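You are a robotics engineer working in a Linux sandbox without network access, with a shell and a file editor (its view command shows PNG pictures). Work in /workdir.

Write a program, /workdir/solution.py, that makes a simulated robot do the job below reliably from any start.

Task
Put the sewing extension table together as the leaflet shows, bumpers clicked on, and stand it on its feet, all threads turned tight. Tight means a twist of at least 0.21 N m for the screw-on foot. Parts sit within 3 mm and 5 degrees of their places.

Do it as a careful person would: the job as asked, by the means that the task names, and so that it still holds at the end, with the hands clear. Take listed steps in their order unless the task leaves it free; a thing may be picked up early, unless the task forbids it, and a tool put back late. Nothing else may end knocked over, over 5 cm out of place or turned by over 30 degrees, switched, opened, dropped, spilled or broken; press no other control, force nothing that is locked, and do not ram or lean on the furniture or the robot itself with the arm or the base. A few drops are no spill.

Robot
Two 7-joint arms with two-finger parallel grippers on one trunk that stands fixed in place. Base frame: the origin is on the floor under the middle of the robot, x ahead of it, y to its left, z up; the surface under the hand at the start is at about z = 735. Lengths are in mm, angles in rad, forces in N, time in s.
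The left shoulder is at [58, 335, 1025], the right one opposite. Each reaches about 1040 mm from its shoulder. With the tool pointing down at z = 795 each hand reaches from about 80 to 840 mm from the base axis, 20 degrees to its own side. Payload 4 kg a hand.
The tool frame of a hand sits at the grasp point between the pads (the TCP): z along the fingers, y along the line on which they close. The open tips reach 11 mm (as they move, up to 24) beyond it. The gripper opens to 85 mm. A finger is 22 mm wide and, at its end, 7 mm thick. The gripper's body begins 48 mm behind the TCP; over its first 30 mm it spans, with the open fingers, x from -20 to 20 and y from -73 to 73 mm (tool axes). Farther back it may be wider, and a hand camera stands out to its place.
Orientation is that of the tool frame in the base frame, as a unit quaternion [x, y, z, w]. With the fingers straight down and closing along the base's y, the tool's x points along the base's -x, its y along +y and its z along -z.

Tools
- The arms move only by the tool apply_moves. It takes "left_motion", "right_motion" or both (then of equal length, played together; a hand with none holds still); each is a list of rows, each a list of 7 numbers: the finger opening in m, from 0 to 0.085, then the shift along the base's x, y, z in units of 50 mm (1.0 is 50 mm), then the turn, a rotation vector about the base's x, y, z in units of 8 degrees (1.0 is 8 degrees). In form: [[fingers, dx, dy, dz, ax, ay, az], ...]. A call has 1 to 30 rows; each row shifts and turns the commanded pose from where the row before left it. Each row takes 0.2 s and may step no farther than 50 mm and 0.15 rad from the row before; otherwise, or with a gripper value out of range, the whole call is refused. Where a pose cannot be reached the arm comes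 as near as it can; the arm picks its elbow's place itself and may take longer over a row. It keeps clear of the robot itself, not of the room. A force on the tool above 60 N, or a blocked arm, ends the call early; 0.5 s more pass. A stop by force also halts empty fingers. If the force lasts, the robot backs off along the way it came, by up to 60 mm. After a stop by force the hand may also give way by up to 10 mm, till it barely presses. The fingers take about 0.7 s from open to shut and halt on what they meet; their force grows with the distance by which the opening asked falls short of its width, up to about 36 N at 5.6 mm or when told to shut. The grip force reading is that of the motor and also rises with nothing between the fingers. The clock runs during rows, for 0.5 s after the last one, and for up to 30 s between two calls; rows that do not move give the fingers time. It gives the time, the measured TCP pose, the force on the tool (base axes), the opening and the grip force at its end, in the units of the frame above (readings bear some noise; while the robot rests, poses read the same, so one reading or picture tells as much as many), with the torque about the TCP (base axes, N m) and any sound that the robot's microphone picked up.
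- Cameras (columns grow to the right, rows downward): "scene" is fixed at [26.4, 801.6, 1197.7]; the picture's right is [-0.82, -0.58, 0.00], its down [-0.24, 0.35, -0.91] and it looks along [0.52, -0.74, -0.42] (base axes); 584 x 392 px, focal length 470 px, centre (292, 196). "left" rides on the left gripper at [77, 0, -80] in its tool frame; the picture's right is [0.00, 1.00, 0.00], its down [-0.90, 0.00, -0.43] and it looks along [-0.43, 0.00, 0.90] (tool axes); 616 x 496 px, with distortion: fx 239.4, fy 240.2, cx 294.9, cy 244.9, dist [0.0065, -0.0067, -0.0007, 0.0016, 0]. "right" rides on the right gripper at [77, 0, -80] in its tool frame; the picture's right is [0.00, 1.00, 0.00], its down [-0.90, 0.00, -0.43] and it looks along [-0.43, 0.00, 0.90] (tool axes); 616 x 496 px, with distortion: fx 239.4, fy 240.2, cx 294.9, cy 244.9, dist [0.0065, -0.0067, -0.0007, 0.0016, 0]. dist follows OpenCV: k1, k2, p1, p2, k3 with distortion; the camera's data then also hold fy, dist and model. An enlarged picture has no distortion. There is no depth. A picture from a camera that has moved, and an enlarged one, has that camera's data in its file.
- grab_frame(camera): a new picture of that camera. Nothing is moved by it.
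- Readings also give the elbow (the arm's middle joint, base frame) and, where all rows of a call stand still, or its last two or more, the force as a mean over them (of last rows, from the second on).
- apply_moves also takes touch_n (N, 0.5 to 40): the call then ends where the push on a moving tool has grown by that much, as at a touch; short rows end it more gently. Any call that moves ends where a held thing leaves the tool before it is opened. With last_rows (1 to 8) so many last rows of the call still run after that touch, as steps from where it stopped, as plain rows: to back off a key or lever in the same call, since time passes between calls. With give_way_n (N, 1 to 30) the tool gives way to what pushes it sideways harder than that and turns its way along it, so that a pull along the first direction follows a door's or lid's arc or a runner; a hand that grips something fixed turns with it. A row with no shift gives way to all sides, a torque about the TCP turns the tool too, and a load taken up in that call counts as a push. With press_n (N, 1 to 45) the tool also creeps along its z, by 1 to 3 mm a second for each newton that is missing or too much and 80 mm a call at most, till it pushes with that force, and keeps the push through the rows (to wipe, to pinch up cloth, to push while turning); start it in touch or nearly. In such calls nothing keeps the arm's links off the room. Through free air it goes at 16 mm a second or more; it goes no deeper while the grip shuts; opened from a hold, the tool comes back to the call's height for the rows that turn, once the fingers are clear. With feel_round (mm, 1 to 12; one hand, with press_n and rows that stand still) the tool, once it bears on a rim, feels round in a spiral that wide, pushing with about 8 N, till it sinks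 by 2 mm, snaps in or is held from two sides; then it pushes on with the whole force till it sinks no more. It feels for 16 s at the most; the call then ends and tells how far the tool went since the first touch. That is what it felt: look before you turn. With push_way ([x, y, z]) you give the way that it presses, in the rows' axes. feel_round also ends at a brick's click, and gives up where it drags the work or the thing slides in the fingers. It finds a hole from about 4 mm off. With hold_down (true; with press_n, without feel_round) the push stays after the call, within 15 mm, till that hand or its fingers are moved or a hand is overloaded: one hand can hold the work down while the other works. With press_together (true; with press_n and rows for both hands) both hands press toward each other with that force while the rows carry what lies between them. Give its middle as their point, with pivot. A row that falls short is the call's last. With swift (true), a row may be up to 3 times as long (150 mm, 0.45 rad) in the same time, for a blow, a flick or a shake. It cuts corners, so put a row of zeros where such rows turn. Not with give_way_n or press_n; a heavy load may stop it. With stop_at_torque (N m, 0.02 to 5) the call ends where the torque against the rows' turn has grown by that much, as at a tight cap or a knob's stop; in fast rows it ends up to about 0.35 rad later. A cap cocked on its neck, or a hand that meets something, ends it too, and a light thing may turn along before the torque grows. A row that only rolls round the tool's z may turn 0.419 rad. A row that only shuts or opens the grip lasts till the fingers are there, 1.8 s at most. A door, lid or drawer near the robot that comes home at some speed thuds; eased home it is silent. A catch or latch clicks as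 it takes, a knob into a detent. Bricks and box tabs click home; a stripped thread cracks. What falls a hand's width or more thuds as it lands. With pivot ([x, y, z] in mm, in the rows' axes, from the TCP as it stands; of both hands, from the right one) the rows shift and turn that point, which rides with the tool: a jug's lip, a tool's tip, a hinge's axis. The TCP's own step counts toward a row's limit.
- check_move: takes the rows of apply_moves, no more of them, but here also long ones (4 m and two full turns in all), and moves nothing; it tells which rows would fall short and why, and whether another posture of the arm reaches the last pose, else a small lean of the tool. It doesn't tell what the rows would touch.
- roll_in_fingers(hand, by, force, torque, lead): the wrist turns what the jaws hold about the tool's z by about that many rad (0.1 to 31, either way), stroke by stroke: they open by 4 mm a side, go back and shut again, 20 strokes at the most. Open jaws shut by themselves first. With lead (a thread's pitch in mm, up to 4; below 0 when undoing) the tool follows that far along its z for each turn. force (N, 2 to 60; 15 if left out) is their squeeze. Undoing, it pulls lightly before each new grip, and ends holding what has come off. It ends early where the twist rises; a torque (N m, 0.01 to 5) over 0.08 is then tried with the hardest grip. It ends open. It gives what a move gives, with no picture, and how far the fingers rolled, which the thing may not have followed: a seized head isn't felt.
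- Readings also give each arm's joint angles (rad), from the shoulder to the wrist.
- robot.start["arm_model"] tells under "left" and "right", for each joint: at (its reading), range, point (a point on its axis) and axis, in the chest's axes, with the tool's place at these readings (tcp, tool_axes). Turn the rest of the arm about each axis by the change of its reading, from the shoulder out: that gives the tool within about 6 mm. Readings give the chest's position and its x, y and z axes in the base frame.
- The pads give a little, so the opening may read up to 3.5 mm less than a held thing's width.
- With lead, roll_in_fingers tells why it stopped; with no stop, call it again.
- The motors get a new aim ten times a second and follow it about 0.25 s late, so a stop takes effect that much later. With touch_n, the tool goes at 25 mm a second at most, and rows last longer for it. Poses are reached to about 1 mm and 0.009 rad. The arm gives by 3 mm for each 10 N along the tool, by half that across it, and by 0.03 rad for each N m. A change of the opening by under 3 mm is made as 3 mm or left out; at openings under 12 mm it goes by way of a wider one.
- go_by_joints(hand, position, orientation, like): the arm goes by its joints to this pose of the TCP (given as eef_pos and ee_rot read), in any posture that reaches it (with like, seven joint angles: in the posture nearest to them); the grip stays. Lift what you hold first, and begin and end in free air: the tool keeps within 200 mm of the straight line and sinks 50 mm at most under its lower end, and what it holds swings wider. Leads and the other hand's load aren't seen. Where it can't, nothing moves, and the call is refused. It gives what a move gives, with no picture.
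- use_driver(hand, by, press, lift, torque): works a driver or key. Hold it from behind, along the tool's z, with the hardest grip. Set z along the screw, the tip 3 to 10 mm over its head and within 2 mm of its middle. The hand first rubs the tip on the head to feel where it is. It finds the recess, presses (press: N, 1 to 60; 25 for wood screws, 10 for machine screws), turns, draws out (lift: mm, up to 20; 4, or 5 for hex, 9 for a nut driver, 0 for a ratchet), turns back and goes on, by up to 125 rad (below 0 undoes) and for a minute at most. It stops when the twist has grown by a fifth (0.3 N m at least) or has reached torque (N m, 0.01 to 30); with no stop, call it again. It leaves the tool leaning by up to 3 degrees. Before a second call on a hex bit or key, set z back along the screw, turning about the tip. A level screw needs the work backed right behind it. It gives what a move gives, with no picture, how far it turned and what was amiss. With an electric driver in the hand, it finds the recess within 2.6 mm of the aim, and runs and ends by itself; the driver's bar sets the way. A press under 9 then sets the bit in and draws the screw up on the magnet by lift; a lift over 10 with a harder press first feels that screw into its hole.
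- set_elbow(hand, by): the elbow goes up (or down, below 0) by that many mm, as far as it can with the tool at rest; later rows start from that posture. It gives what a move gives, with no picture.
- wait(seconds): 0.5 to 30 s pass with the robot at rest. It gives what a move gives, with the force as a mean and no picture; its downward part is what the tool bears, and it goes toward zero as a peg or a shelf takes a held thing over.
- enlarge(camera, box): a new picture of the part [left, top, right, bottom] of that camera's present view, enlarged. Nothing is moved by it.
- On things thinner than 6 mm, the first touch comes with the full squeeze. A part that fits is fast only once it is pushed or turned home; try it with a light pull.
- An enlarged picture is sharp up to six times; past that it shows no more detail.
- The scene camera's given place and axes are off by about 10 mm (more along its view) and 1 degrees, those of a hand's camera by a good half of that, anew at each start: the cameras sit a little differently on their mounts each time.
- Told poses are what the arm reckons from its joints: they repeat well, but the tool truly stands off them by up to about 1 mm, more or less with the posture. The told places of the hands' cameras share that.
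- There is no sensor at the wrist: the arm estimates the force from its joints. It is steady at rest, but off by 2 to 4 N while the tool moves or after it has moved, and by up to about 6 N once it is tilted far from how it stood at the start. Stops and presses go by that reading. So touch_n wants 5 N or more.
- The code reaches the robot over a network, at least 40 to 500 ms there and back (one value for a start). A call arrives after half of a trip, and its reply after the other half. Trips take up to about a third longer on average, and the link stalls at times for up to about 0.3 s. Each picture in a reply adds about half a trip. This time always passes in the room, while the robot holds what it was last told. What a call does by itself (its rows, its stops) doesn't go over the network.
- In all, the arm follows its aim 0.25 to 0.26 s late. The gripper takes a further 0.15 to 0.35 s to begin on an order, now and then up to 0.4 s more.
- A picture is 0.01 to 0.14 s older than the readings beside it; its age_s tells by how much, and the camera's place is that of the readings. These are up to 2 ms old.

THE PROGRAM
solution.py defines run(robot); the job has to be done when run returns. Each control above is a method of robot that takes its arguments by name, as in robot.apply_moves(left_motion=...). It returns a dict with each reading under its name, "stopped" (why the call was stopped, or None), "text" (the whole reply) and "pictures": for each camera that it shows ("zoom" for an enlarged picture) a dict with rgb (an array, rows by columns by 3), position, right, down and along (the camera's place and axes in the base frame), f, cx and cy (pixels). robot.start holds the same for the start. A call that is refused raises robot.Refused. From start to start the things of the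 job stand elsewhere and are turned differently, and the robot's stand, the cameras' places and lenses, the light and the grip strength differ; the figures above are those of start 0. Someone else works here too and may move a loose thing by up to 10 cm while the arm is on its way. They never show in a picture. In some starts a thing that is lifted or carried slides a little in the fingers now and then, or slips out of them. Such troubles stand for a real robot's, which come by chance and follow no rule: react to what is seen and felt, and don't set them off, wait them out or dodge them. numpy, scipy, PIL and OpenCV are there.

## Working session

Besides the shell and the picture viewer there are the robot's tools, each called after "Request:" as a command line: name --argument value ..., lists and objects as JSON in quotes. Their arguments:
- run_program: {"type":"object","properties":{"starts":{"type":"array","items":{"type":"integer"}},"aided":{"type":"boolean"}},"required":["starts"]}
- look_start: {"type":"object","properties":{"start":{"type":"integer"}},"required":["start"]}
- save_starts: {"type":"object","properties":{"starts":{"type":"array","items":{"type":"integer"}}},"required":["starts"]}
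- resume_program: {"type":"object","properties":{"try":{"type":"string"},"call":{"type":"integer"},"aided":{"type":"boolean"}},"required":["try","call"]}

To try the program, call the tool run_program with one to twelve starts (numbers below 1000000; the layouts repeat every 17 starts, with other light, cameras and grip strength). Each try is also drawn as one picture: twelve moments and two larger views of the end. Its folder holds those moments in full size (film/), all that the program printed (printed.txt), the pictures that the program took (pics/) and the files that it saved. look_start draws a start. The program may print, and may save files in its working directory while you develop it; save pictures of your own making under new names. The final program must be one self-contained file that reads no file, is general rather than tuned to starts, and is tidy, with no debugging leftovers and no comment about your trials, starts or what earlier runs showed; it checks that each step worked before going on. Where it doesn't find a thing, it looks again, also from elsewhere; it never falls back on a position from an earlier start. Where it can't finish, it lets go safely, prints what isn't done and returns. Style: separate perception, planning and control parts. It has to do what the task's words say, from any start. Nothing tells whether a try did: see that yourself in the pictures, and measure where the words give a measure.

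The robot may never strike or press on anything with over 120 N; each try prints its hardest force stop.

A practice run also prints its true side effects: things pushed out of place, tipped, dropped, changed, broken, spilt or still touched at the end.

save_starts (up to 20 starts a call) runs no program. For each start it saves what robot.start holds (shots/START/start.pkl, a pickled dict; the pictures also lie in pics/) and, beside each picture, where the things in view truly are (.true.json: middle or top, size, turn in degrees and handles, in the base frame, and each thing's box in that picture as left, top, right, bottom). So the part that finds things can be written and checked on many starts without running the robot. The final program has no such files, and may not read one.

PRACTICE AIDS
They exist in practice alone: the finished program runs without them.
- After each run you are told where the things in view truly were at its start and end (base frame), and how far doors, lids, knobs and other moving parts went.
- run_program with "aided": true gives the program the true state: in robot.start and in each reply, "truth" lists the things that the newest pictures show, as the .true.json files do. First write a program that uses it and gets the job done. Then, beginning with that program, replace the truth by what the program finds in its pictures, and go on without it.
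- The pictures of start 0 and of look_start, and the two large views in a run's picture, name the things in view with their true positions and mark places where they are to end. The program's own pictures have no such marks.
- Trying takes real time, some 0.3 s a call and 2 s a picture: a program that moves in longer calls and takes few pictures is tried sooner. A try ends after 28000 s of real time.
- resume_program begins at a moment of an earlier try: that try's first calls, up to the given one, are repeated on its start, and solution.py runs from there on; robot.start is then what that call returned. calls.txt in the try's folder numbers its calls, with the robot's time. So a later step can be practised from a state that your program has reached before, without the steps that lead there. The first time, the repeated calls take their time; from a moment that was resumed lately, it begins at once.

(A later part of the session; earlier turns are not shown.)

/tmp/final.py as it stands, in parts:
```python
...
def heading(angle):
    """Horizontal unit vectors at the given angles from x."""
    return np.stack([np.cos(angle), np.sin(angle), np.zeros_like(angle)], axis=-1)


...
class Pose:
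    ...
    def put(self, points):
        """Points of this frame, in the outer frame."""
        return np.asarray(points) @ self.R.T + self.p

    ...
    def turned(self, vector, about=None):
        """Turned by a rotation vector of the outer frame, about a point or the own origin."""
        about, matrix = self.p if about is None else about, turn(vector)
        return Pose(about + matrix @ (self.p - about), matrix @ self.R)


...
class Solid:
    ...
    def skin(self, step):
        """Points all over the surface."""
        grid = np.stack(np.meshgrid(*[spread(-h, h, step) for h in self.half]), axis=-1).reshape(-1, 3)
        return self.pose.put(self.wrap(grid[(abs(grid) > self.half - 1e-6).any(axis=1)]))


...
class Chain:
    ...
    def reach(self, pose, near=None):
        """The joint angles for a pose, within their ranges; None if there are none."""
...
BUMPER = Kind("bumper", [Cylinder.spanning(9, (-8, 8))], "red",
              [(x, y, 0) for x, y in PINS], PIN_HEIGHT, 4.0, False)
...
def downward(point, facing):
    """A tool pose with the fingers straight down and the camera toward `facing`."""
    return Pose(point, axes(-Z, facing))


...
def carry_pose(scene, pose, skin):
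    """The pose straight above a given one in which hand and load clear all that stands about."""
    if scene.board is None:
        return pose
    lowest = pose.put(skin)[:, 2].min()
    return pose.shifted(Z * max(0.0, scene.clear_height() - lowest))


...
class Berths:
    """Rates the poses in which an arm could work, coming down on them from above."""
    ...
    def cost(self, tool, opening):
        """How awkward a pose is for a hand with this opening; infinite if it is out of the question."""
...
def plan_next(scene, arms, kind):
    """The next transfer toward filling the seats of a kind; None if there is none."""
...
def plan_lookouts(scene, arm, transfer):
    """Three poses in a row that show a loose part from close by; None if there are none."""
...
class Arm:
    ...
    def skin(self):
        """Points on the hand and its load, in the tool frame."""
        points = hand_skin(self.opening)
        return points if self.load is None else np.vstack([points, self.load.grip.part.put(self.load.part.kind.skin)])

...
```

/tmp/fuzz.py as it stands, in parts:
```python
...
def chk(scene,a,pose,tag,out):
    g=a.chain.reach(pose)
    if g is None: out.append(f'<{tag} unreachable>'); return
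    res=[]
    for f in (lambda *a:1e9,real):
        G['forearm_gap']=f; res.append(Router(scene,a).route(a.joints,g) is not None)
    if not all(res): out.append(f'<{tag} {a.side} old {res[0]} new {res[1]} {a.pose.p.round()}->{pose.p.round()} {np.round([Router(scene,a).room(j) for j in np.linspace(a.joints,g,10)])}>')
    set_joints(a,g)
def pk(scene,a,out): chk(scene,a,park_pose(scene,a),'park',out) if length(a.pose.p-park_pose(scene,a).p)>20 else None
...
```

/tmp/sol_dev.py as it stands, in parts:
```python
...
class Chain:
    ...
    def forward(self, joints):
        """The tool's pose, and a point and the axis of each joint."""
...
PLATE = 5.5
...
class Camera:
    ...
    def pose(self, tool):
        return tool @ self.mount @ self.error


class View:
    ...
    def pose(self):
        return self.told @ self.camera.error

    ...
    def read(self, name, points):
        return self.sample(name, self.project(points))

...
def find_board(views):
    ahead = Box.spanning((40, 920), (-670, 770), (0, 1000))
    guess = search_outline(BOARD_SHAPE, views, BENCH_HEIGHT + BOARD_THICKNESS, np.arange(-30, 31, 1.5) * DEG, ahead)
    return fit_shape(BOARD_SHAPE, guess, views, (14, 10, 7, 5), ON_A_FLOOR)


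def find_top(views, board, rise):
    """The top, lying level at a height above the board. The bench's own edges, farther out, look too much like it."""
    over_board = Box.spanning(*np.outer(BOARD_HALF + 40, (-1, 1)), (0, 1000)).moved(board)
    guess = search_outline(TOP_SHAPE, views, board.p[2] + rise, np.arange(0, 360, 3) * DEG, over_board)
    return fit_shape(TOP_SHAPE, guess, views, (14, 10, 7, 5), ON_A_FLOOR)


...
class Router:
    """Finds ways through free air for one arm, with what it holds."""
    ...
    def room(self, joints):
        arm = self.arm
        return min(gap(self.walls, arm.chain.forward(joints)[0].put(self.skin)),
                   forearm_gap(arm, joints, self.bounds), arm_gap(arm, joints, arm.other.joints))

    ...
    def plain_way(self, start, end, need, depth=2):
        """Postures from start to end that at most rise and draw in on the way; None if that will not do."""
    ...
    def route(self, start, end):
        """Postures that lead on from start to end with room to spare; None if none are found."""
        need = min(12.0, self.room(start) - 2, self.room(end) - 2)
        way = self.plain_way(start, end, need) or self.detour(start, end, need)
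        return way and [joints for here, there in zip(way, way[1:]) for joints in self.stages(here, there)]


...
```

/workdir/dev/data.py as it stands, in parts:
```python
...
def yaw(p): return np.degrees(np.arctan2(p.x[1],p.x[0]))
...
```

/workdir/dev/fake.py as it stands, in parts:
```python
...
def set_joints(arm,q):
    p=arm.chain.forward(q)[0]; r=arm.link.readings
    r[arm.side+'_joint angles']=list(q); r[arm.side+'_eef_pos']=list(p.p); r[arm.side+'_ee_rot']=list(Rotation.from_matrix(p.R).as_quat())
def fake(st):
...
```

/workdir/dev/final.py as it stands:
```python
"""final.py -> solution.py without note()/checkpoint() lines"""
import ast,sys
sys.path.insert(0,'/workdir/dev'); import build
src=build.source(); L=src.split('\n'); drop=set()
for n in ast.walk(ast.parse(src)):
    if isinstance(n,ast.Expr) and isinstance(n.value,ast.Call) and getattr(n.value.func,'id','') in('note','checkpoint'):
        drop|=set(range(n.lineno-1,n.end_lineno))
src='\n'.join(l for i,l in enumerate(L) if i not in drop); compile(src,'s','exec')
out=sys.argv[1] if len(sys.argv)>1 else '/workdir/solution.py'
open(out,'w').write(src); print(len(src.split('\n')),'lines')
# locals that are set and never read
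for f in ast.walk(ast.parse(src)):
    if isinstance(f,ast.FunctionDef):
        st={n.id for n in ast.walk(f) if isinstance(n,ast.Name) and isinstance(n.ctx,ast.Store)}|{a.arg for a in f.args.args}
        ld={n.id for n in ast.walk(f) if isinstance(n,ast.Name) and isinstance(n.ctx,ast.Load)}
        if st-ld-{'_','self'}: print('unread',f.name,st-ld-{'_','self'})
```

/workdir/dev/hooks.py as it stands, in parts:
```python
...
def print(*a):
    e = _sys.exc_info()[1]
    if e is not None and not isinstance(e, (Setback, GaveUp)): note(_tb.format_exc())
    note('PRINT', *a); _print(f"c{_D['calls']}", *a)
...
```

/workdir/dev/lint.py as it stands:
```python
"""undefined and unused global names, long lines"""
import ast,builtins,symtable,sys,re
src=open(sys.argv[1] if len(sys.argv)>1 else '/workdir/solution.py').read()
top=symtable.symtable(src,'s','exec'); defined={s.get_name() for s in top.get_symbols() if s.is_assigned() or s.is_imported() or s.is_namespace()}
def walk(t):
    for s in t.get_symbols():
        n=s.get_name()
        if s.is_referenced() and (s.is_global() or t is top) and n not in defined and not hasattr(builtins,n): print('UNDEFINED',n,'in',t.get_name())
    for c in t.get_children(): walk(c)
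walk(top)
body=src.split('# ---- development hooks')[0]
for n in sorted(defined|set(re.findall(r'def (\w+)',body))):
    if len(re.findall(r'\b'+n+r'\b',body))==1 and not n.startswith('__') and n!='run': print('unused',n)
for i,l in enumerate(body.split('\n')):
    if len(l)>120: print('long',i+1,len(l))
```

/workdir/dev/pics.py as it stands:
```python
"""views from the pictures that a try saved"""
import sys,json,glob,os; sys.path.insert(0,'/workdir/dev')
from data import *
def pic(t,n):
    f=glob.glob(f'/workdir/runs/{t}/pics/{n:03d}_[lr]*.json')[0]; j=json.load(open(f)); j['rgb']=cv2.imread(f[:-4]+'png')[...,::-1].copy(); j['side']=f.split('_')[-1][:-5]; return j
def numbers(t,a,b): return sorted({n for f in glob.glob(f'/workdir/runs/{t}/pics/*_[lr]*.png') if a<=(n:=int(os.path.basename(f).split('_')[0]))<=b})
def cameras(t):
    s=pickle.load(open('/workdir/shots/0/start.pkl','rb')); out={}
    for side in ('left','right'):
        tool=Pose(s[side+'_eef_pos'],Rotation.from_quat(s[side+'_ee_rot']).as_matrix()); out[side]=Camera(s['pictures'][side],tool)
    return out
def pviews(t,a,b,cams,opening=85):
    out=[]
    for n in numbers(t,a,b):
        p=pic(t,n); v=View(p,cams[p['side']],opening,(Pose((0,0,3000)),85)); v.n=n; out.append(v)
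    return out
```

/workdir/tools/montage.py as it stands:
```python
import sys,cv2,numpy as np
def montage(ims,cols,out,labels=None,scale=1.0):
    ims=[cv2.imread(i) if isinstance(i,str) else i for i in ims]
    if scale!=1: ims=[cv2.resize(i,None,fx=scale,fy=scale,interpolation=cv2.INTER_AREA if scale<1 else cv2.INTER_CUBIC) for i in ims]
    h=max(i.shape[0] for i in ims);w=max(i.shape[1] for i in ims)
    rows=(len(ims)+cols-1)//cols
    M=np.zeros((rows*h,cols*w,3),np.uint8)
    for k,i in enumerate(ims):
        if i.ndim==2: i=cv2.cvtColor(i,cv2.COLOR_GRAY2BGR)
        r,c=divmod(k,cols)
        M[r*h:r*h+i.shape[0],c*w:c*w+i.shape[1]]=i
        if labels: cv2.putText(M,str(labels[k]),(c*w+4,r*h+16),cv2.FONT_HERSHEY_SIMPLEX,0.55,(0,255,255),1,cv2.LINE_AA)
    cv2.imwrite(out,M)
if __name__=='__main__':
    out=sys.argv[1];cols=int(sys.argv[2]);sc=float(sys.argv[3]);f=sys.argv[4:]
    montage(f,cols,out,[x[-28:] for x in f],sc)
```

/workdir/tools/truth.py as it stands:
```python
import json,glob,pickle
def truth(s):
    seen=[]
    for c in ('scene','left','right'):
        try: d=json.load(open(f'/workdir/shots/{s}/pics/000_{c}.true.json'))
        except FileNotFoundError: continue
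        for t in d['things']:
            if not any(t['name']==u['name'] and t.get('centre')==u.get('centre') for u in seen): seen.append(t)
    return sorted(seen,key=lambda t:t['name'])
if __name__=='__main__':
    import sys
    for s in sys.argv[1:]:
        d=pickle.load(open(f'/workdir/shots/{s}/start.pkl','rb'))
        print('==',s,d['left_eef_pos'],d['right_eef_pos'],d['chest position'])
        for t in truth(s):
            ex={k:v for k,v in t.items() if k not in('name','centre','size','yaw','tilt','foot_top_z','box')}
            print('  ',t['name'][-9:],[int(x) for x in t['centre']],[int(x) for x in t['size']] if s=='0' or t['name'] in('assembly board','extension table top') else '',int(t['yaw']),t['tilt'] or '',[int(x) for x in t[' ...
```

```bash
cd /workdir; cat > /tmp/fb.py <<'EOF'
import sys; sys.path.insert(0,'/workdir/dev')
from pics import *
from truth import truth
for d in sorted(glob.glob('/workdir/runs/035*')+glob.glob('/workdir/runs/033*')+glob.glob('/workdir/runs/027*')):
    t=os.path.basename(d); st=int(t.split('start')[1])%17
    ns=numbers(t,1,60); sides=[pic(t,n)['side'] for n in ns]
    k=next(i for i in range(1,len(ns)) if sides[i]=='left' and sides[i-1]=='right')
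    vs=pviews(t,1,ns[k-1],cameras(t)); B=find_board(vs); T=find_top(vs,B.pose,PLATE)
    tt=[x for x in truth(st) if 'table top' in x['name']][0]; tb=[x for x in truth(st) if 'board' in x['name']][0]
    print(t,len(vs),'board',(B.pose.p-tb['centre'])[:2].round(),round(B.match,2),'top',(T.pose.p-tt['centre'])[:2].round(),round((yaw(T.pose)-tt['yaw']+180)%360-180),round(T.match,2),flush=True)
EOF
python3 - <<'EOF'
s=open('/tmp/fuzz.py').read()
a=s.index('    res=[]'); b=s.index('    set_joints(a,g)')
s=s[:a]+'''    R=Router(scene,a); need=min(12,R.room(a.joints)-2,R.room(g)-2); t=time.time()
    if R.plain_way(a.joints,g,need) is None:
        t1=time.time(); r=R.route(a.joints,g)
        if r is None: out.append(f'<{tag} {a.side} FAIL {a.pose.p.round()}->{pose.p.round()} need {need:.0f} {time.time()-t1:.1f}s>')
        else:
            assert r[-1] is g
            way=[a.joints]+r
            out.append(f'<{tag} detour {t1-t:.1f}s {time.time()-t1:.1f}s need {need:.0f} least {min(R.room(j) for p,q in zip(way,way[1:]) for j in np.linspace(p,q,60)):.0f} {[a.chain.forward(j)[0].p.round().astype(int).tolist() for j in way]}>')
'''+s[b:]
open('/tmp/fuzz.py','w').write(s)
EOF
timeout 540 python3 /tmp/fb.py > /tmp/fb.txt 2>&1 &
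timeout 540 python3 /tmp/fuzz.py "range(0,30)" "7+seed%2" > /tmp/fa.txt 2>&1; wait; cut -c1-520 /tmp/fa.txt /tmp/fb.txt
```

```text
0 7 <look detour 1.5s 2.0s need 12 least 16 [[493, -18, 874], [287, -70, 885], [225, -255, 872]]>
1 8 
2 7 <look detour 1.5s 2.0s need 12 least 16 [[493, -18, 874], [286, -71, 885], [225, -256, 872]]>
3 8 
4 7 
5 8 <legmount detour 0.1s 0.5s need 6 least 8 [[259, -201, 891], [233, -110, 938], [585, 128, 891]]>
6 7 
7 8 
8 7 
9 8 
10 7 <look detour 1.5s 1.9s need 12 least 17 [[493, -18, 874], [285, -71, 885], [222, -256, 872]]>
11 8 
12 7 <look detour 3.3s 5.4s need 12 least 13 [[282, 517, 1020], [415, 233, 974], [201, -75, 893], [215, -246, 872]]>
13 8 
027_start204 12 board [ 1. -0.] 0.33 top [ 2. -0.] 0 0.36
027_start205 12 board [  1. -10.] 0.28 top [0. 2.] -1 0.24
027_start208 12 board [-1. -5.] 0.15 top [-2.  2.] 2 0.17
027_start209 12 board [-0. -0.] 0.35 top [-0.  1.] 0 0.55
027_start211 12 board [1. 3.] 0.41 top [-0.  3.] 0 0.51
027_start212 12 board [-2.  2.] 0.21 top [-4. -4.] 0 0.37
027_start213 12 board [ 3. -4.] 0.2 top [3. 1.] 1 0.24
027_start217 12 board [ 5. -1.] 0.27 top [-5. -1.] 0 0.58
027_start219 12 board [3. 2.] 0.46 top [2. 1.] 0 0.67
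027_start220 12 board [-3.  6.] 0.43 top [-4. -1.] -1 0.4
033_start400 12 board [-3.  6.] 0.37 top [-5.  7.] 0 0.4
033_start401 12 board [-1. -3.] 0.27 top [-2. -1.] 0 0.46
033_start402 12 board [-2.  6.] 0.27 top [-3.  7.] 0 0.37
033_start403 12 board [ 6. -8.] 0.7 top [6. 7.] 0 0.64
033_start404 12 board [5. 5.] 0.15 top [1. 4.] 0 0.45
033_start405 12 board [ 1. -3.] 0.3 top [2. 1.] -1 0.33
033_start406 12 board [2. 3.] 0.16 top [0. 4.] 1 0.22
033_start407 12 board [1. 3.] 0.42 top [1. 2.] 0 0.51
033_start408 12 board [-5.  3.] 0.46 top [-6.  3.] 0 0.61
033_start409 12 board [-5.  4.] 0.47 top [-5.  4.] 1 0.44
035_start410 12 board [ 4. -2.] 0.5 top [ 4. -2.] 0 0.47
035_start411 12 board [-2. -2.] 0.45 top [-2. -2.] 0 0.49
035_start412 12 board [6. 3.] 0.61 top [6. 3.] 0 0.46
035_start413 12 board [-0. -7.] 0.27 top [ 1. -7.] 0 0.36
035_start414 12 board [5. 5.] 0.24 top [4. 2.] 0 0.35
035_start415 12 board [-0. 10.] 0.52 top [-2.  5.] 0 0.48
035_start416 12 board [-12.   4.] 0.17 top [-3. -0.] -2 0.16
035_start419 12 board [-1.  7.] 0.43 top [-1.  7.] 0 0.5
035_start420 12 board [-3. -5.] 0.39 top [-3. 11.] 0 0.47
035_start421 12 board [4. 5.] 0.14 top [-3.  3.] 1 0.32
```

```bash
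cd /workdir; cat > /tmp/de.py <<'EOF'
import sys; sys.path.insert(0,'/workdir/dev')
from fake import *
# random start/goal pairs, and the dead-end memory
scene,arms=fake(7); T=plan_next(scene,arms,BUMPER); a=T.arm
for k in range(3):
    L=plan_lookouts(scene,a,T); print('look',L[0].p,L[0].x); a.dead_ends.append((L[0],scene.surveys))
scene.surveys+=4; L=plan_lookouts(scene,a,T); print('expired',L[0].p,L[0].x)
n=bad=det=0; worst=0
for seed in range(200):
    rng=np.random.default_rng(seed); 
    if seed%20==0: scene,arms=fake(seed//20+3)
    a=arms[seed%2]; B=Berths(scene,a); qs=[]
    while len(qs)<2:
        tool=downward(scene.board.put((rng.uniform(-200,200),rng.uniform(-520,520),25)),heading(rng.uniform(0,7))).turned(heading(rng.uniform(0,7))*rng.choice([0,0,.5,.8]))
        if B.cost(tool,45)<np.inf: qs.append(a.chain.reach(carry_pose(scene,tool,a.skin())))
        qs=[q for q in qs if q is not None]
    R=Router(scene,a); t=time.time(); r=R.route(*qs); dt=time.time()-t; worst=max(worst,dt); n+=1
    need=min(12,R.room(qs[0])-2,R.room(qs[1])-2)
    if r is None: bad+=1; print('FAIL',seed,a.side,[a.chain.forward(q)[0].p.round() for q in qs],need,dt,flush=True)
    elif dt>.6 and R.plain_way(*qs,need) is None: det+=1; print('detour',seed,len(r),round(need),round(dt,1),[a.chain.forward(j)[0].p.round().astype(int).tolist() for j in [qs[0]]+r],flush=True)
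print(n,bad,det,worst)
EOF
timeout 540 python3 /tmp/de.py > /tmp/fb.txt 2>&1 &
timeout 540 python3 /tmp/fuzz.py "range(9,34)" "seed%17" > /tmp/fa.txt 2>&1; wait; cut -c1-400 /tmp/fa.txt /tmp/fb.txt; python3 dev/final.py /tmp/cand.py; python3 dev/lint.py /tmp/cand.py
```

```text
9 9 
10 10 
11 11 
12 12 
13 13 
14 14 
15 15 
16 16 
17 0 
18 1 
19 2 
20 3 
21 4 
22 5 
23 6 
24 7 
25 8 
26 9 
27 10 
look [219.81 486.36 872.  ] [-0.5  -0.87  0.  ]
look [237.53 471.73 872.  ] [-0. -1.  0.]
look [245.57 441.73 872.  ] [ 0.5  -0.87  0.  ]
expired [219.81 486.36 872.  ] [-0.5  -0.87  0.  ]
200 0 0 0.5110306739807129
2842 lines
```

```bash
cd /workdir; python3 dev/final.py && cp solution.py dev/final_036.py && python3 dev/lint.py solution.py; ls runs | grep -E "start(432|433|434|435|439|440|441|442|443|449)$"
```

```text
2842 lines
```

Request:
run_program --starts '[432,433,434,435,439,440,441,442,443,449]'

```text
start 432: the program ran to its end; ended at 1969 s after 924 calls; force stops 0; side effects: none; picture: runs/036_start432/film.png
truly, at the start (base frame, mm): extension table top middle [400.0, 101.0, 778.0], turned -18.0 degrees; table brace middle [387.0, 290.0, 748.0], turned 0.0 degrees; table brace middle [392.0, -120.0, 748.0], turned 2.0 degrees; table leg middle [400.0, 336.0, 767.0], turned 28.0 degrees; table leg middle [523.0, -219.0, 767.0], turned 67.0 degrees; table leg middle [340.0, 353.0, 767.0], turned 74.0 degrees; table leg middle [358.0, -167.0, 767.0], turned -173.0 degrees; red bumper middle [246.0, 441.0, 752.0], turned 127.0 degrees; red bumper middle [525.0, -273.0, 752.0], turned 42.0 degrees; screw-on foot middle [531.0, 494.0, 750.0], turned 91.0 degrees; screw-on foot middle [388.0, -325.0, 749.0], turned 29.0 degrees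; screw-on foot middle [360.0, 408.0, 753.0], turned 14.0 degrees; screw-on foot middle [266.0, -232.0, 753.0], turned 116.0 degrees; assembly board middle [389.0, 85.0, 739.0], turned -89.0 degrees; leaflet middle [742.0, -22.0, 868.0], turned -95.0 degrees
truly, at the end (base frame, mm): extension table top middle [370.0, 324.0, 788.0], turned 2.0 degrees; table brace middle [373.0, 238.0, 812.0], turned 2.0 degrees; table leg middle [492.0, 412.0, 785.0], turned 21.0 degrees; table leg middle [242.0, 405.0, 785.0], turned 38.0 degrees; table leg middle [498.0, 242.0, 785.0], turned -75.0 degrees; table leg middle [248.0, 235.0, 785.0], turned 52.0 degrees; screw-on foot middle [248.0, 235.0, 753.0], turned 21.0 degrees; screw-on foot middle [243.0, 405.0, 753.0], turned 90.0 degrees; screw-on foot middle [498.0, 242.0, 753.0], turned -86.0 degrees; screw-on foot middle [493.0, 412.0, 753.0], turned -51.0 degrees
Trying again: the fingers missed the foot.
Done: the table is put together and stands on its feet.

start 433: the program ran to its end; ended at 2194 s after 977 calls; force stops 0; side effects: none; picture: runs/036_start433/film.png
truly, at the start (base frame, mm): extension table top middle [460.0, 43.0, 778.0], turned 180.0 degrees; table brace middle [378.0, 304.0, 748.0], turned -1.0 degrees; table brace middle [380.0, -106.0, 748.0], turned 1.0 degrees; table leg middle [332.0, 416.0, 767.0], turned 5.0 degrees; table leg middle [478.0, -276.0, 767.0], turned 2.0 degrees; table leg middle [400.0, 254.0, 767.0], turned 46.0 degrees; table leg middle [260.0, -199.0, 767.0], turned -3.0 degrees; red bumper middle [289.0, 447.0, 752.0], turned 85.0 degrees; red bumper middle [326.0, -165.0, 752.0], turned 63.0 degrees; screw-on foot middle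 [446.0, 492.0, 753.0], turned 87.0 degrees; screw-on foot middle [536.0, -268.0, 753.0], turned -61.0 degrees; screw-on foot middle [512.0, 533.0, 744.0], turned 119.0 degrees; screw-on foot middle [315.0, -334.0, 744.0], turned 29.0 degrees; assembly board middle [379.0, 99.0, 739.0], turned -90.0 degrees; leaflet middle [746.0, 137.0, 868.0], turned -87.0 degrees
truly, at the end (base frame, mm): extension table top middle [398.0, 288.0, 788.0], turned 180.0 degrees; table brace middle [399.0, 373.0, 812.0], turned -1.0 degrees; table leg middle [523.0, 202.0, 785.0], turned 38.0 degrees; table leg middle [273.0, 203.0, 785.0], turned -128.0 degrees; table leg middle [274.0, 374.0, 785.0], turned -55.0 degrees; screw-on foot middle [274.0, 373.0, 753.0], turned -89.0 degrees; screw-on foot middle [273.0, 203.0, 753.0], turned 91.0 degrees; screw-on foot middle [523.0, 202.0, 753.0], turned 137.0 degrees
Trying again: the brace slid in the fingers.
Trying again: the brace slipped out of the fingers.
Trying again: the brace did not go on.
Done: the table is put together and stands on its feet.

start 434: the program ran to its end; ended at 2224 s after 1060 calls; force stops 0; side effects: none; picture: runs/036_start434/film.png
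truly, at the start (base frame, mm): extension table top middle [391.0, 140.0, 778.0], turned -88.0 degrees; table brace middle [253.0, 468.0, 748.0], turned -86.0 degrees; table brace middle [397.0, -65.0, 748.0], turned 3.0 degrees; table leg middle [466.0, 538.0, 767.0], turned 48.0 degrees; table leg middle [530.0, 109.0, 767.0], turned 155.0 degrees; table leg middle [580.0, 522.0, 745.0], turned 87.0 degrees; table leg middle [529.0, 14.0, 767.0], turned 180.0 degrees; red bumper middle [221.0, 215.0, 752.0], turned 74.0 degrees; red bumper middle [346.0, -321.0, 743.0], turned 16.0 degrees; screw-on foot middle [548.0, 473.0, 753.0], turned -87.0 degrees; screw-on foot middle [333.0, -207.0, 753.0], turned 67.0 degrees; screw-on foot middle [482.0, 402.0, 753.0], turned 64.0 degrees; screw-on foot middle [525.0, -125.0, 753.0], turned -96.0 degrees; assembly board middle [391.0, 140.0, 739.0], turned -88.0 degrees; leaflet middle [720.0, 74.0, 868.0], turned -81.0 degrees; short slat middle [535.0, 906.0, 765.0], turned 0.0 degrees
truly, at the end (base frame, mm): extension table top middle [381.0, 330.0, 788.0], turned -178.0 degrees; table brace middle [378.0, 416.0, 812.0], turned -178.0 degrees; table leg middle [253.0, 410.0, 785.0], turned 136.0 degrees; table leg middle [503.0, 421.0, 785.0], turned 27.0 degrees; table leg middle [510.0, 250.0, 785.0], turned -98.0 degrees; table leg middle [260.0, 240.0, 785.0], turned -56.0 degrees; screw-on foot middle [260.0, 240.0, 753.0], turned 105.0 degrees; screw-on foot middle [253.0, 410.0, 753.0], turned -55.0 degrees; screw-on foot middle [503.0, 420.0, 753.0], turned -77.0 degrees; screw-on foot middle [509.0, 250.0, 753.0], turned -137.0 degrees
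Trying again: the right hand was stopped on its way: stopped (right hand): the held thing left the tool; the commanded pose is now the measured one.
Trying again: the left hand was stopped on its way: stopped (left hand): the held thing left the tool; the commanded pose is now the measured one.
Trying again: the right hand was stopped on its way: stopped (right hand): the held thing left the tool; the commanded pose is now the measured one.
Done: the table is put together and stands on its feet.

start 435: the program ran to its end; ended at 2523 s after 1060 calls; force stops 0; side effects: none; picture: runs/036_start435/film.png
truly, at the start (base frame, mm): extension table top middle [480.0, 150.0, 778.0], turned -90.0 degrees; table brace middle [480.0, 355.0, 748.0], turned -1.0 degrees; table brace middle [327.0, 71.0, 748.0], turned -84.0 degrees; table leg middle [618.0, 572.0, 758.0], turned 107.0 degrees; table leg middle [679.0, 10.0, 745.0], turned -98.0 degrees; table leg middle [378.0, 478.0, 767.0], turned -119.0 degrees; table leg middle [396.0, -201.0, 767.0], turned -126.0 degrees; red bumper middle [573.0, 582.0, 743.0], turned -90.0 degrees; red bumper middle [636.0, -290.0, 743.0], turned 42.0 degrees; screw-on foot middle [406.0, 573.0, 744.0], turned 13.0 degrees; screw-on foot middle [439.0, -129.0, 753.0], turned 67.0 degrees; screw-on foot middle [509.0, 523.0, 753.0], turned -30.0 degrees; screw-on foot middle [554.0, -231.0, 753.0], turned 45.0 degrees; assembly board middle [480.0, 150.0, 739.0], turned -90.0 degrees
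truly, at the end (base frame, mm): extension table top middle [464.0, 282.0, 788.0], turned -180.0 degrees; table brace middle [463.0, 368.0, 812.0], turned 0.0 degrees; table leg middle [339.0, 368.0, 785.0], turned -67.0 degrees; table leg middle [589.0, 197.0, 785.0], turned 58.0 degrees; table leg middle [339.0, 197.0, 785.0], turned -128.0 degrees; screw-on foot middle [590.0, 198.0, 753.0], turned -145.0 degrees; screw-on foot middle [339.0, 367.0, 753.0], turned 25.0 degrees; screw-on foot middle [340.0, 197.0, 753.0], turned 76.0 degrees
Trying again: the fingers missed the brace.
Trying again: the brace did not go on.
Trying again: the fingers met something on their way to the leg.
Trying again: the left hand was stopped on its way: stopped (left hand): the held thing left the tool; the commanded pose is now the measured one.
Trying again: the left hand was stopped on its way: stopped (left hand): the held thing left the tool; the commanded pose is now the measured one.
Done: the table is put together and stands on its feet.

start 439: the program ran to its end; ended at 1910 s after 887 calls; force stops 0; side effects: none; picture: runs/036_start439/film.png
truly, at the start (base frame, mm): extension table top middle [480.0, 100.0, 778.0], turned -90.0 degrees; table brace middle [431.0, 339.0, 748.0], turned 179.0 degrees; table brace middle [480.0, -105.0, 748.0], turned 1.0 degrees; table leg middle [322.0, 448.0, 767.0], turned -123.0 degrees; table leg middle [418.0, -248.0, 767.0], turned 34.0 degrees; table leg middle [636.0, 254.0, 767.0], turned 67.0 degrees; table leg middle [343.0, -148.0, 767.0], turned 53.0 degrees; red bumper middle [512.0, 487.0, 752.0], turned -47.0 degrees; red bumper middle [622.0, -329.0, 743.0], turned -61.0 degrees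; screw-on foot middle [335.0, 192.0, 753.0], turned 78.0 degrees; screw-on foot middle [635.0, 96.0, 753.0], turned -48.0 degrees; screw-on foot middle [549.0, 399.0, 753.0], turned 35.0 degrees; screw-on foot middle [328.0, -20.0, 753.0], turned 28.0 degrees; assembly board middle [480.0, 100.0, 739.0], turned -90.0 degrees
truly, at the end (base frame, mm): extension table top middle [458.0, 292.0, 788.0], turned 180.0 degrees; table brace middle [457.0, 377.0, 812.0], turned -180.0 degrees; table leg middle [333.0, 376.0, 785.0], turned 40.0 degrees; table leg middle [333.0, 207.0, 785.0], turned 98.0 degrees; table leg middle [583.0, 207.0, 785.0], turned 142.0 degrees; screw-on foot middle [333.0, 377.0, 753.0], turned 133.0 degrees; screw-on foot middle [583.0, 207.0, 753.0], turned -10.0 degrees; screw-on foot middle [333.0, 207.0, 753.0], turned -34.0 degrees
Trying again: the fingers missed the brace.
Done: the table is put together and stands on its feet.

start 440: the program ran to its end; ended at 1922 s after 862 calls; force stops 0; side effects: none; picture: runs/036_start440/film.png
truly, at the start (base frame, mm): extension table top middle [541.0, -38.0, 778.0], turned -91.0 degrees; table brace middle [544.0, 167.0, 748.0], turned -2.0 degrees; table brace middle [494.0, -249.0, 748.0], turned 7.0 degrees; table leg middle [551.0, 246.0, 767.0], turned 177.0 degrees; table leg middle [703.0, -351.0, 767.0], turned -152.0 degrees; table leg middle [705.0, 102.0, 767.0], turned 35.0 degrees; table leg middle [393.0, -324.0, 767.0], turned 23.0 degrees; red bumper middle [590.0, 281.0, 752.0], turned 98.0 degrees; red bumper middle [668.0, -245.0, 752.0], turned 105.0 degrees; screw-on foot middle [366.0, 113.0, 750.0], turned 113.0 degrees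; screw-on foot middle [391.0, -182.0, 753.0], turned 32.0 degrees; screw-on foot middle [438.0, 323.0, 753.0], turned 70.0 degrees; screw-on foot middle [458.0, -402.0, 753.0], turned -52.0 degrees; assembly board middle [541.0, -38.0, 739.0], turned -91.0 degrees
truly, at the end (base frame, mm): extension table top middle [566.0, 241.0, 788.0], turned -1.0 degrees; table brace middle [564.0, 155.0, 812.0], turned 179.0 degrees; table leg middle [439.0, 159.0, 785.0], turned 106.0 degrees; table leg middle [694.0, 323.0, 785.0], turned 77.0 degrees; table leg middle [689.0, 152.0, 785.0], turned -129.0 degrees; screw-on foot middle [439.0, 159.0, 753.0], turned 43.0 degrees; screw-on foot middle [693.0, 323.0, 753.0], turned 27.0 degrees; screw-on foot middle [443.0, 329.0, 753.0], turned 76.0 degrees; screw-on foot middle [689.0, 153.0, 753.0], turned 175.0 degrees
Done: the table is put together and stands on its feet.

start 441: the program ran to its end; ended at 2175 s after 906 calls; force stops 0; side effects: none; picture: runs/036_start441/film.png
truly, at the start (base frame, mm): extension table top middle [439.0, 57.0, 778.0], turned -90.0 degrees; table brace middle [440.0, 262.0, 748.0], turned -1.0 degrees; table brace middle [596.0, -14.0, 748.0], turned -98.0 degrees; table leg middle [484.0, 387.0, 767.0], turned -40.0 degrees; table leg middle [578.0, -201.0, 767.0], turned -172.0 degrees; table leg middle [604.0, 301.0, 767.0], turned -115.0 degrees; table leg middle [344.0, -182.0, 767.0], turned -120.0 degrees; red bumper middle [605.0, 455.0, 752.0], turned 59.0 degrees; red bumper middle [352.0, -292.0, 752.0], turned -118.0 degrees; screw-on foot middle [545.0, 340.0, 753.0], turned 144.0 degrees; screw-on foot middle [614.0, -306.0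, 750.0], turned 28.0 degrees; screw-on foot middle [273.0, 173.0, 753.0], turned 36.0 degrees; screw-on foot middle [399.0, -332.0, 753.0], turned 136.0 degrees; assembly board middle [439.0, 57.0, 739.0], turned -90.0 degrees; leaflet middle [797.0, 17.0, 868.0], turned -76.0 degrees
truly, at the end (base frame, mm): extension table top middle [420.0, 251.0, 788.0], turned -179.0 degrees; table brace middle [420.0, 336.0, 812.0], turned 0.0 degrees; table leg middle [546.0, 167.0, 785.0], turned 100.0 degrees; table leg middle [294.0, 335.0, 785.0], turned -116.0 degrees; table leg middle [296.0, 164.0, 785.0], turned 121.0 degrees; screw-on foot middle [295.0, 165.0, 753.0], turned 63.0 degrees; screw-on foot middle [545.0, 167.0, 753.0], turned 105.0 degrees; screw-on foot middle [294.0, 335.0, 753.0], turned 159.0 degrees
Trying again: the brace slipped out of the fingers.
Done: the table is put together and stands on its feet.

start 442: the program ran to its end; ended at 1819 s after 862 calls; force stops 0; side effects: none; picture: runs/036_start442/film.png
truly, at the start (base frame, mm): extension table top middle [530.0, 50.0, 778.0], turned -90.0 degrees; table brace middle [711.0, 239.0, 745.0], turned -84.0 degrees; table brace middle [530.0, -155.0, 748.0], turned 1.0 degrees; table leg middle [555.0, 341.0, 767.0], turned 58.0 degrees; table leg middle [450.0, -229.0, 767.0], turned -110.0 degrees; table leg middle [473.0, 247.0, 767.0], turned 11.0 degrees; table leg middle [398.0, -301.0, 767.0], turned 149.0 degrees; red bumper middle [394.0, 473.0, 743.0], turned 176.0 degrees; red bumper middle [542.0, -326.0, 752.0], turned 128.0 degrees; screw-on foot middle [377.0, 367.0, 753.0], turned 148.0 degrees; screw-on foot middle [489.0, -389.0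, 744.0], turned 76.0 degrees; screw-on foot middle [672.0, 410.0, 753.0], turned 88.0 degrees; screw-on foot middle [709.0, -134.0, 750.0], turned 46.0 degrees; assembly board middle [530.0, 50.0, 739.0], turned -90.0 degrees; leaflet middle [880.0, -45.0, 868.0], turned -84.0 degrees
truly, at the end (base frame, mm): extension table top middle [509.0, 294.0, 788.0], turned -180.0 degrees; table brace middle [508.0, 379.0, 812.0], turned 0.0 degrees; table leg middle [634.0, 208.0, 785.0], turned -14.0 degrees; table leg middle [384.0, 379.0, 785.0], turned -175.0 degrees; table leg middle [634.0, 378.0, 785.0], turned 95.0 degrees; table leg middle [384.0, 209.0, 785.0], turned -35.0 degrees; red bumper middle [471.0, 265.0, 807.0], turned -23.0 degrees; screw-on foot middle [634.0, 209.0, 753.0], turned -159.0 degrees; screw-on foot middle [384.0, 378.0, 753.0], turned -132.0 degrees; screw-on foot middle [634.0, 379.0, 753.0], turned -115.0 degrees; screw-on foot middle [384.0, 208.0, 753.0], turned 128.0 degrees
Done: the table is put together and stands on its feet.

start 443: the program ran to its end; ended at 1845 s after 862 calls; force stops 0; side effects: none; picture: runs/036_start443/film.png
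truly, at the start (base frame, mm): extension table top middle [533.0, 55.0, 778.0], turned -91.0 degrees; table brace middle [535.0, 260.0, 748.0], turned -2.0 degrees; table brace middle [531.0, -150.0, 748.0], turned 0.0 degrees; table leg middle [703.0, 125.0, 767.0], turned 151.0 degrees; table leg middle [433.0, -278.0, 767.0], turned 67.0 degrees; table leg middle [687.0, 317.0, 767.0], turned 141.0 degrees; table leg middle [636.0, -326.0, 767.0], turned 124.0 degrees; red bumper middle [353.0, 267.0, 744.0], turned -89.0 degrees; red bumper middle [538.0, -343.0, 752.0], turned -131.0 degrees; screw-on foot middle [494.0, 407.0, 753.0], turned 62.0 degrees; screw-on foot middle [569.0, -246.0, 753.0], turned 109.0 degrees; screw-on foot middle [685.0, 483.0, 744.0], turned 23.0 degrees; screw-on foot middle [585.0, -383.0, 744.0], turned -177.0 degrees; assembly board middle [533.0, 55.0, 739.0], turned -91.0 degrees
truly, at the end (base frame, mm): extension table top middle [517.0, 245.0, 788.0], turned 179.0 degrees; table brace middle [518.0, 331.0, 812.0], turned -1.0 degrees; table leg middle [643.0, 329.0, 785.0], turned -66.0 degrees; table leg middle [393.0, 332.0, 785.0], turned -9.0 degrees; table leg middle [641.0, 159.0, 785.0], turned -98.0 degrees; table leg middle [391.0, 162.0, 785.0], turned -34.0 degrees; red bumper middle [479.0, 274.0, 807.0], turned -97.0 degrees; screw-on foot middle [643.0, 329.0, 753.0], turned -81.0 degrees; screw-on foot middle [391.0, 162.0, 753.0], turned 34.0 degrees; screw-on foot middle [641.0, 159.0, 753.0], turned -43.0 degrees; screw-on foot middle [393.0, 332.0, 753.0], turned 113.0 degrees
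Done: the table is put together and stands on its feet.

start 449: the program ran to its end; ended at 2012 s after 896 calls; force stops 0; side effects: none; picture: runs/036_start449/film.png
truly, at the start (base frame, mm): extension table top middle [400.0, 101.0, 778.0], turned -18.0 degrees; table brace middle [387.0, 290.0, 748.0], turned 0.0 degrees; table brace middle [392.0, -120.0, 748.0], turned 2.0 degrees; table leg middle [400.0, 336.0, 767.0], turned 28.0 degrees; table leg middle [523.0, -219.0, 767.0], turned 67.0 degrees; table leg middle [340.0, 353.0, 767.0], turned 74.0 degrees; table leg middle [358.0, -167.0, 767.0], turned -173.0 degrees; red bumper middle [246.0, 441.0, 752.0], turned 127.0 degrees; red bumper middle [525.0, -273.0, 752.0], turned 42.0 degrees; screw-on foot middle [531.0, 494.0, 750.0], turned 91.0 degrees; screw-on foot middle [388.0, -325.0, 749.0], turned 29.0 degrees; screw-on foot middle [360.0, 408.0, 753.0], turned 14.0 degrees; screw-on foot middle [266.0, -232.0, 753.0], turned 116.0 degrees; assembly board middle [389.0, 85.0, 739.0], turned -89.0 degrees; leaflet middle [742.0, -22.0, 868.0], turned -95.0 degrees
truly, at the end (base frame, mm): extension table top middle [370.0, 329.0, 788.0], turned 2.0 degrees; table brace middle [373.0, 243.0, 812.0], turned 2.0 degrees; table leg middle [497.0, 247.0, 785.0], turned -28.0 degrees; table leg middle [493.0, 417.0, 785.0], turned -47.0 degrees; table leg middle [248.0, 239.0, 785.0], turned 53.0 degrees; red bumper middle [409.0, 302.0, 807.0], turned -83.0 degrees; screw-on foot middle [493.0, 417.0, 753.0], turned 133.0 degrees; screw-on foot middle [497.0, 247.0, 753.0], turned 1.0 degrees; screw-on foot middle [247.0, 240.0, 753.0], turned -105.0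 degrees
Done: the table is put together and stands on its feet.
```

```bash
cd /workdir; cmp solution.py dev/final_036.py && cmp solution.py runs/036_start449/solution.py && echo "solution.py is the file that ran"; python3 - <<'EOF'
import sys,glob,os,json; sys.path.insert(0,'/workdir/tools')
from montage import montage
import cv2,numpy as np
ds=sorted(glob.glob('runs/036_*'))
montage([cv2.imread(d+'/film.png')[600:1000,20:620] for d in ds],4,'/workdir/view/end.png',[d[-3:] for d in ds],0.8)
# the assembled table just before it is turned over: last hand picture before the last enlargement
ims=[]
for d in ds:
    fs=sorted(glob.glob(d+'/pics/*.png'),key=lambda f:int(os.path.basename(f).split('_')[0]))
    z=max(i for i,f in enumerate(fs) if 'zoom' in f); ims.append(cv2.imread(fs[z-1]))
montage(ims,4,'/workdir/view/v.png',[d[-3:] for d in ds],0.8)
EOF
python3 - <<'EOF'
import numpy as np
E={432:((370,324),2,[(492,412),(242,405),(498,242),(248,235),(248,235),(243,405),(498,242),(493,412)],[(373,238)],[]),
433:((398,288),180,[(523,202),(273,203),(274,374),(274,373),(273,203),(523,202)],[(399,373)],[]),
434:((381,330),-178,[(253,410),(503,421),(510,250),(260,240),(503,420),(509,250)],[(378,416)],[]),
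435:((464,282),180,[(339,368),(589,197),(339,197),(590,198),(339,367),(340,197)],[(463,368)],[]),
439:((458,292),180,[(333,376),(333,207),(583,207),(333,377)],[(457,377)],[]),
440:((566,241),-1,[(439,159),(694,323),(689,152),(693,323),(443,329),(689,153)],[(564,155)],[]),
441:((420,251),-179,[(546,167),(294,335),(296,164),(295,165),(545,167)],[(420,336)],[]),
442:((509,294),180,[(634,208),(384,379),(634,378),(384,209),(634,209),(384,378),(634,379),(384,208)],[(508,379)],[(471,265)]),
443:((517,245),179,[(643,329),(393,332),(641,159),(391,162)],[(518,331)],[(479,274)]),
449:((370,329),2,[(497,247),(493,417),(248,239),(247,240)],[(373,243)],[(409,302)])}
for k,(c,y,L,B,U) in E.items():
    a=np.radians(y); R=np.array([[np.cos(a),-np.sin(a)],[np.sin(a),np.cos(a)]])
    f=lambda P,n:[np.linalg.norm(abs((np.array(p)-c)@R)-n) for p in P]
    print(k,'worst offset mm %.1f'%max(f(L,(125,85))+f(B,(0,85))+f(U,(38,28))))
EOF
```

```text
solution.py is the file that ran
432 worst offset mm 1.7
433 worst offset mm 1.4
434 worst offset mm 1.7
435 worst offset mm 1.4
439 worst offset mm 1.0
440 worst offset mm 1.9
441 worst offset mm 1.9
442 worst offset mm 1.0
443 worst offset mm 1.3
449 worst offset mm 1.7
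```

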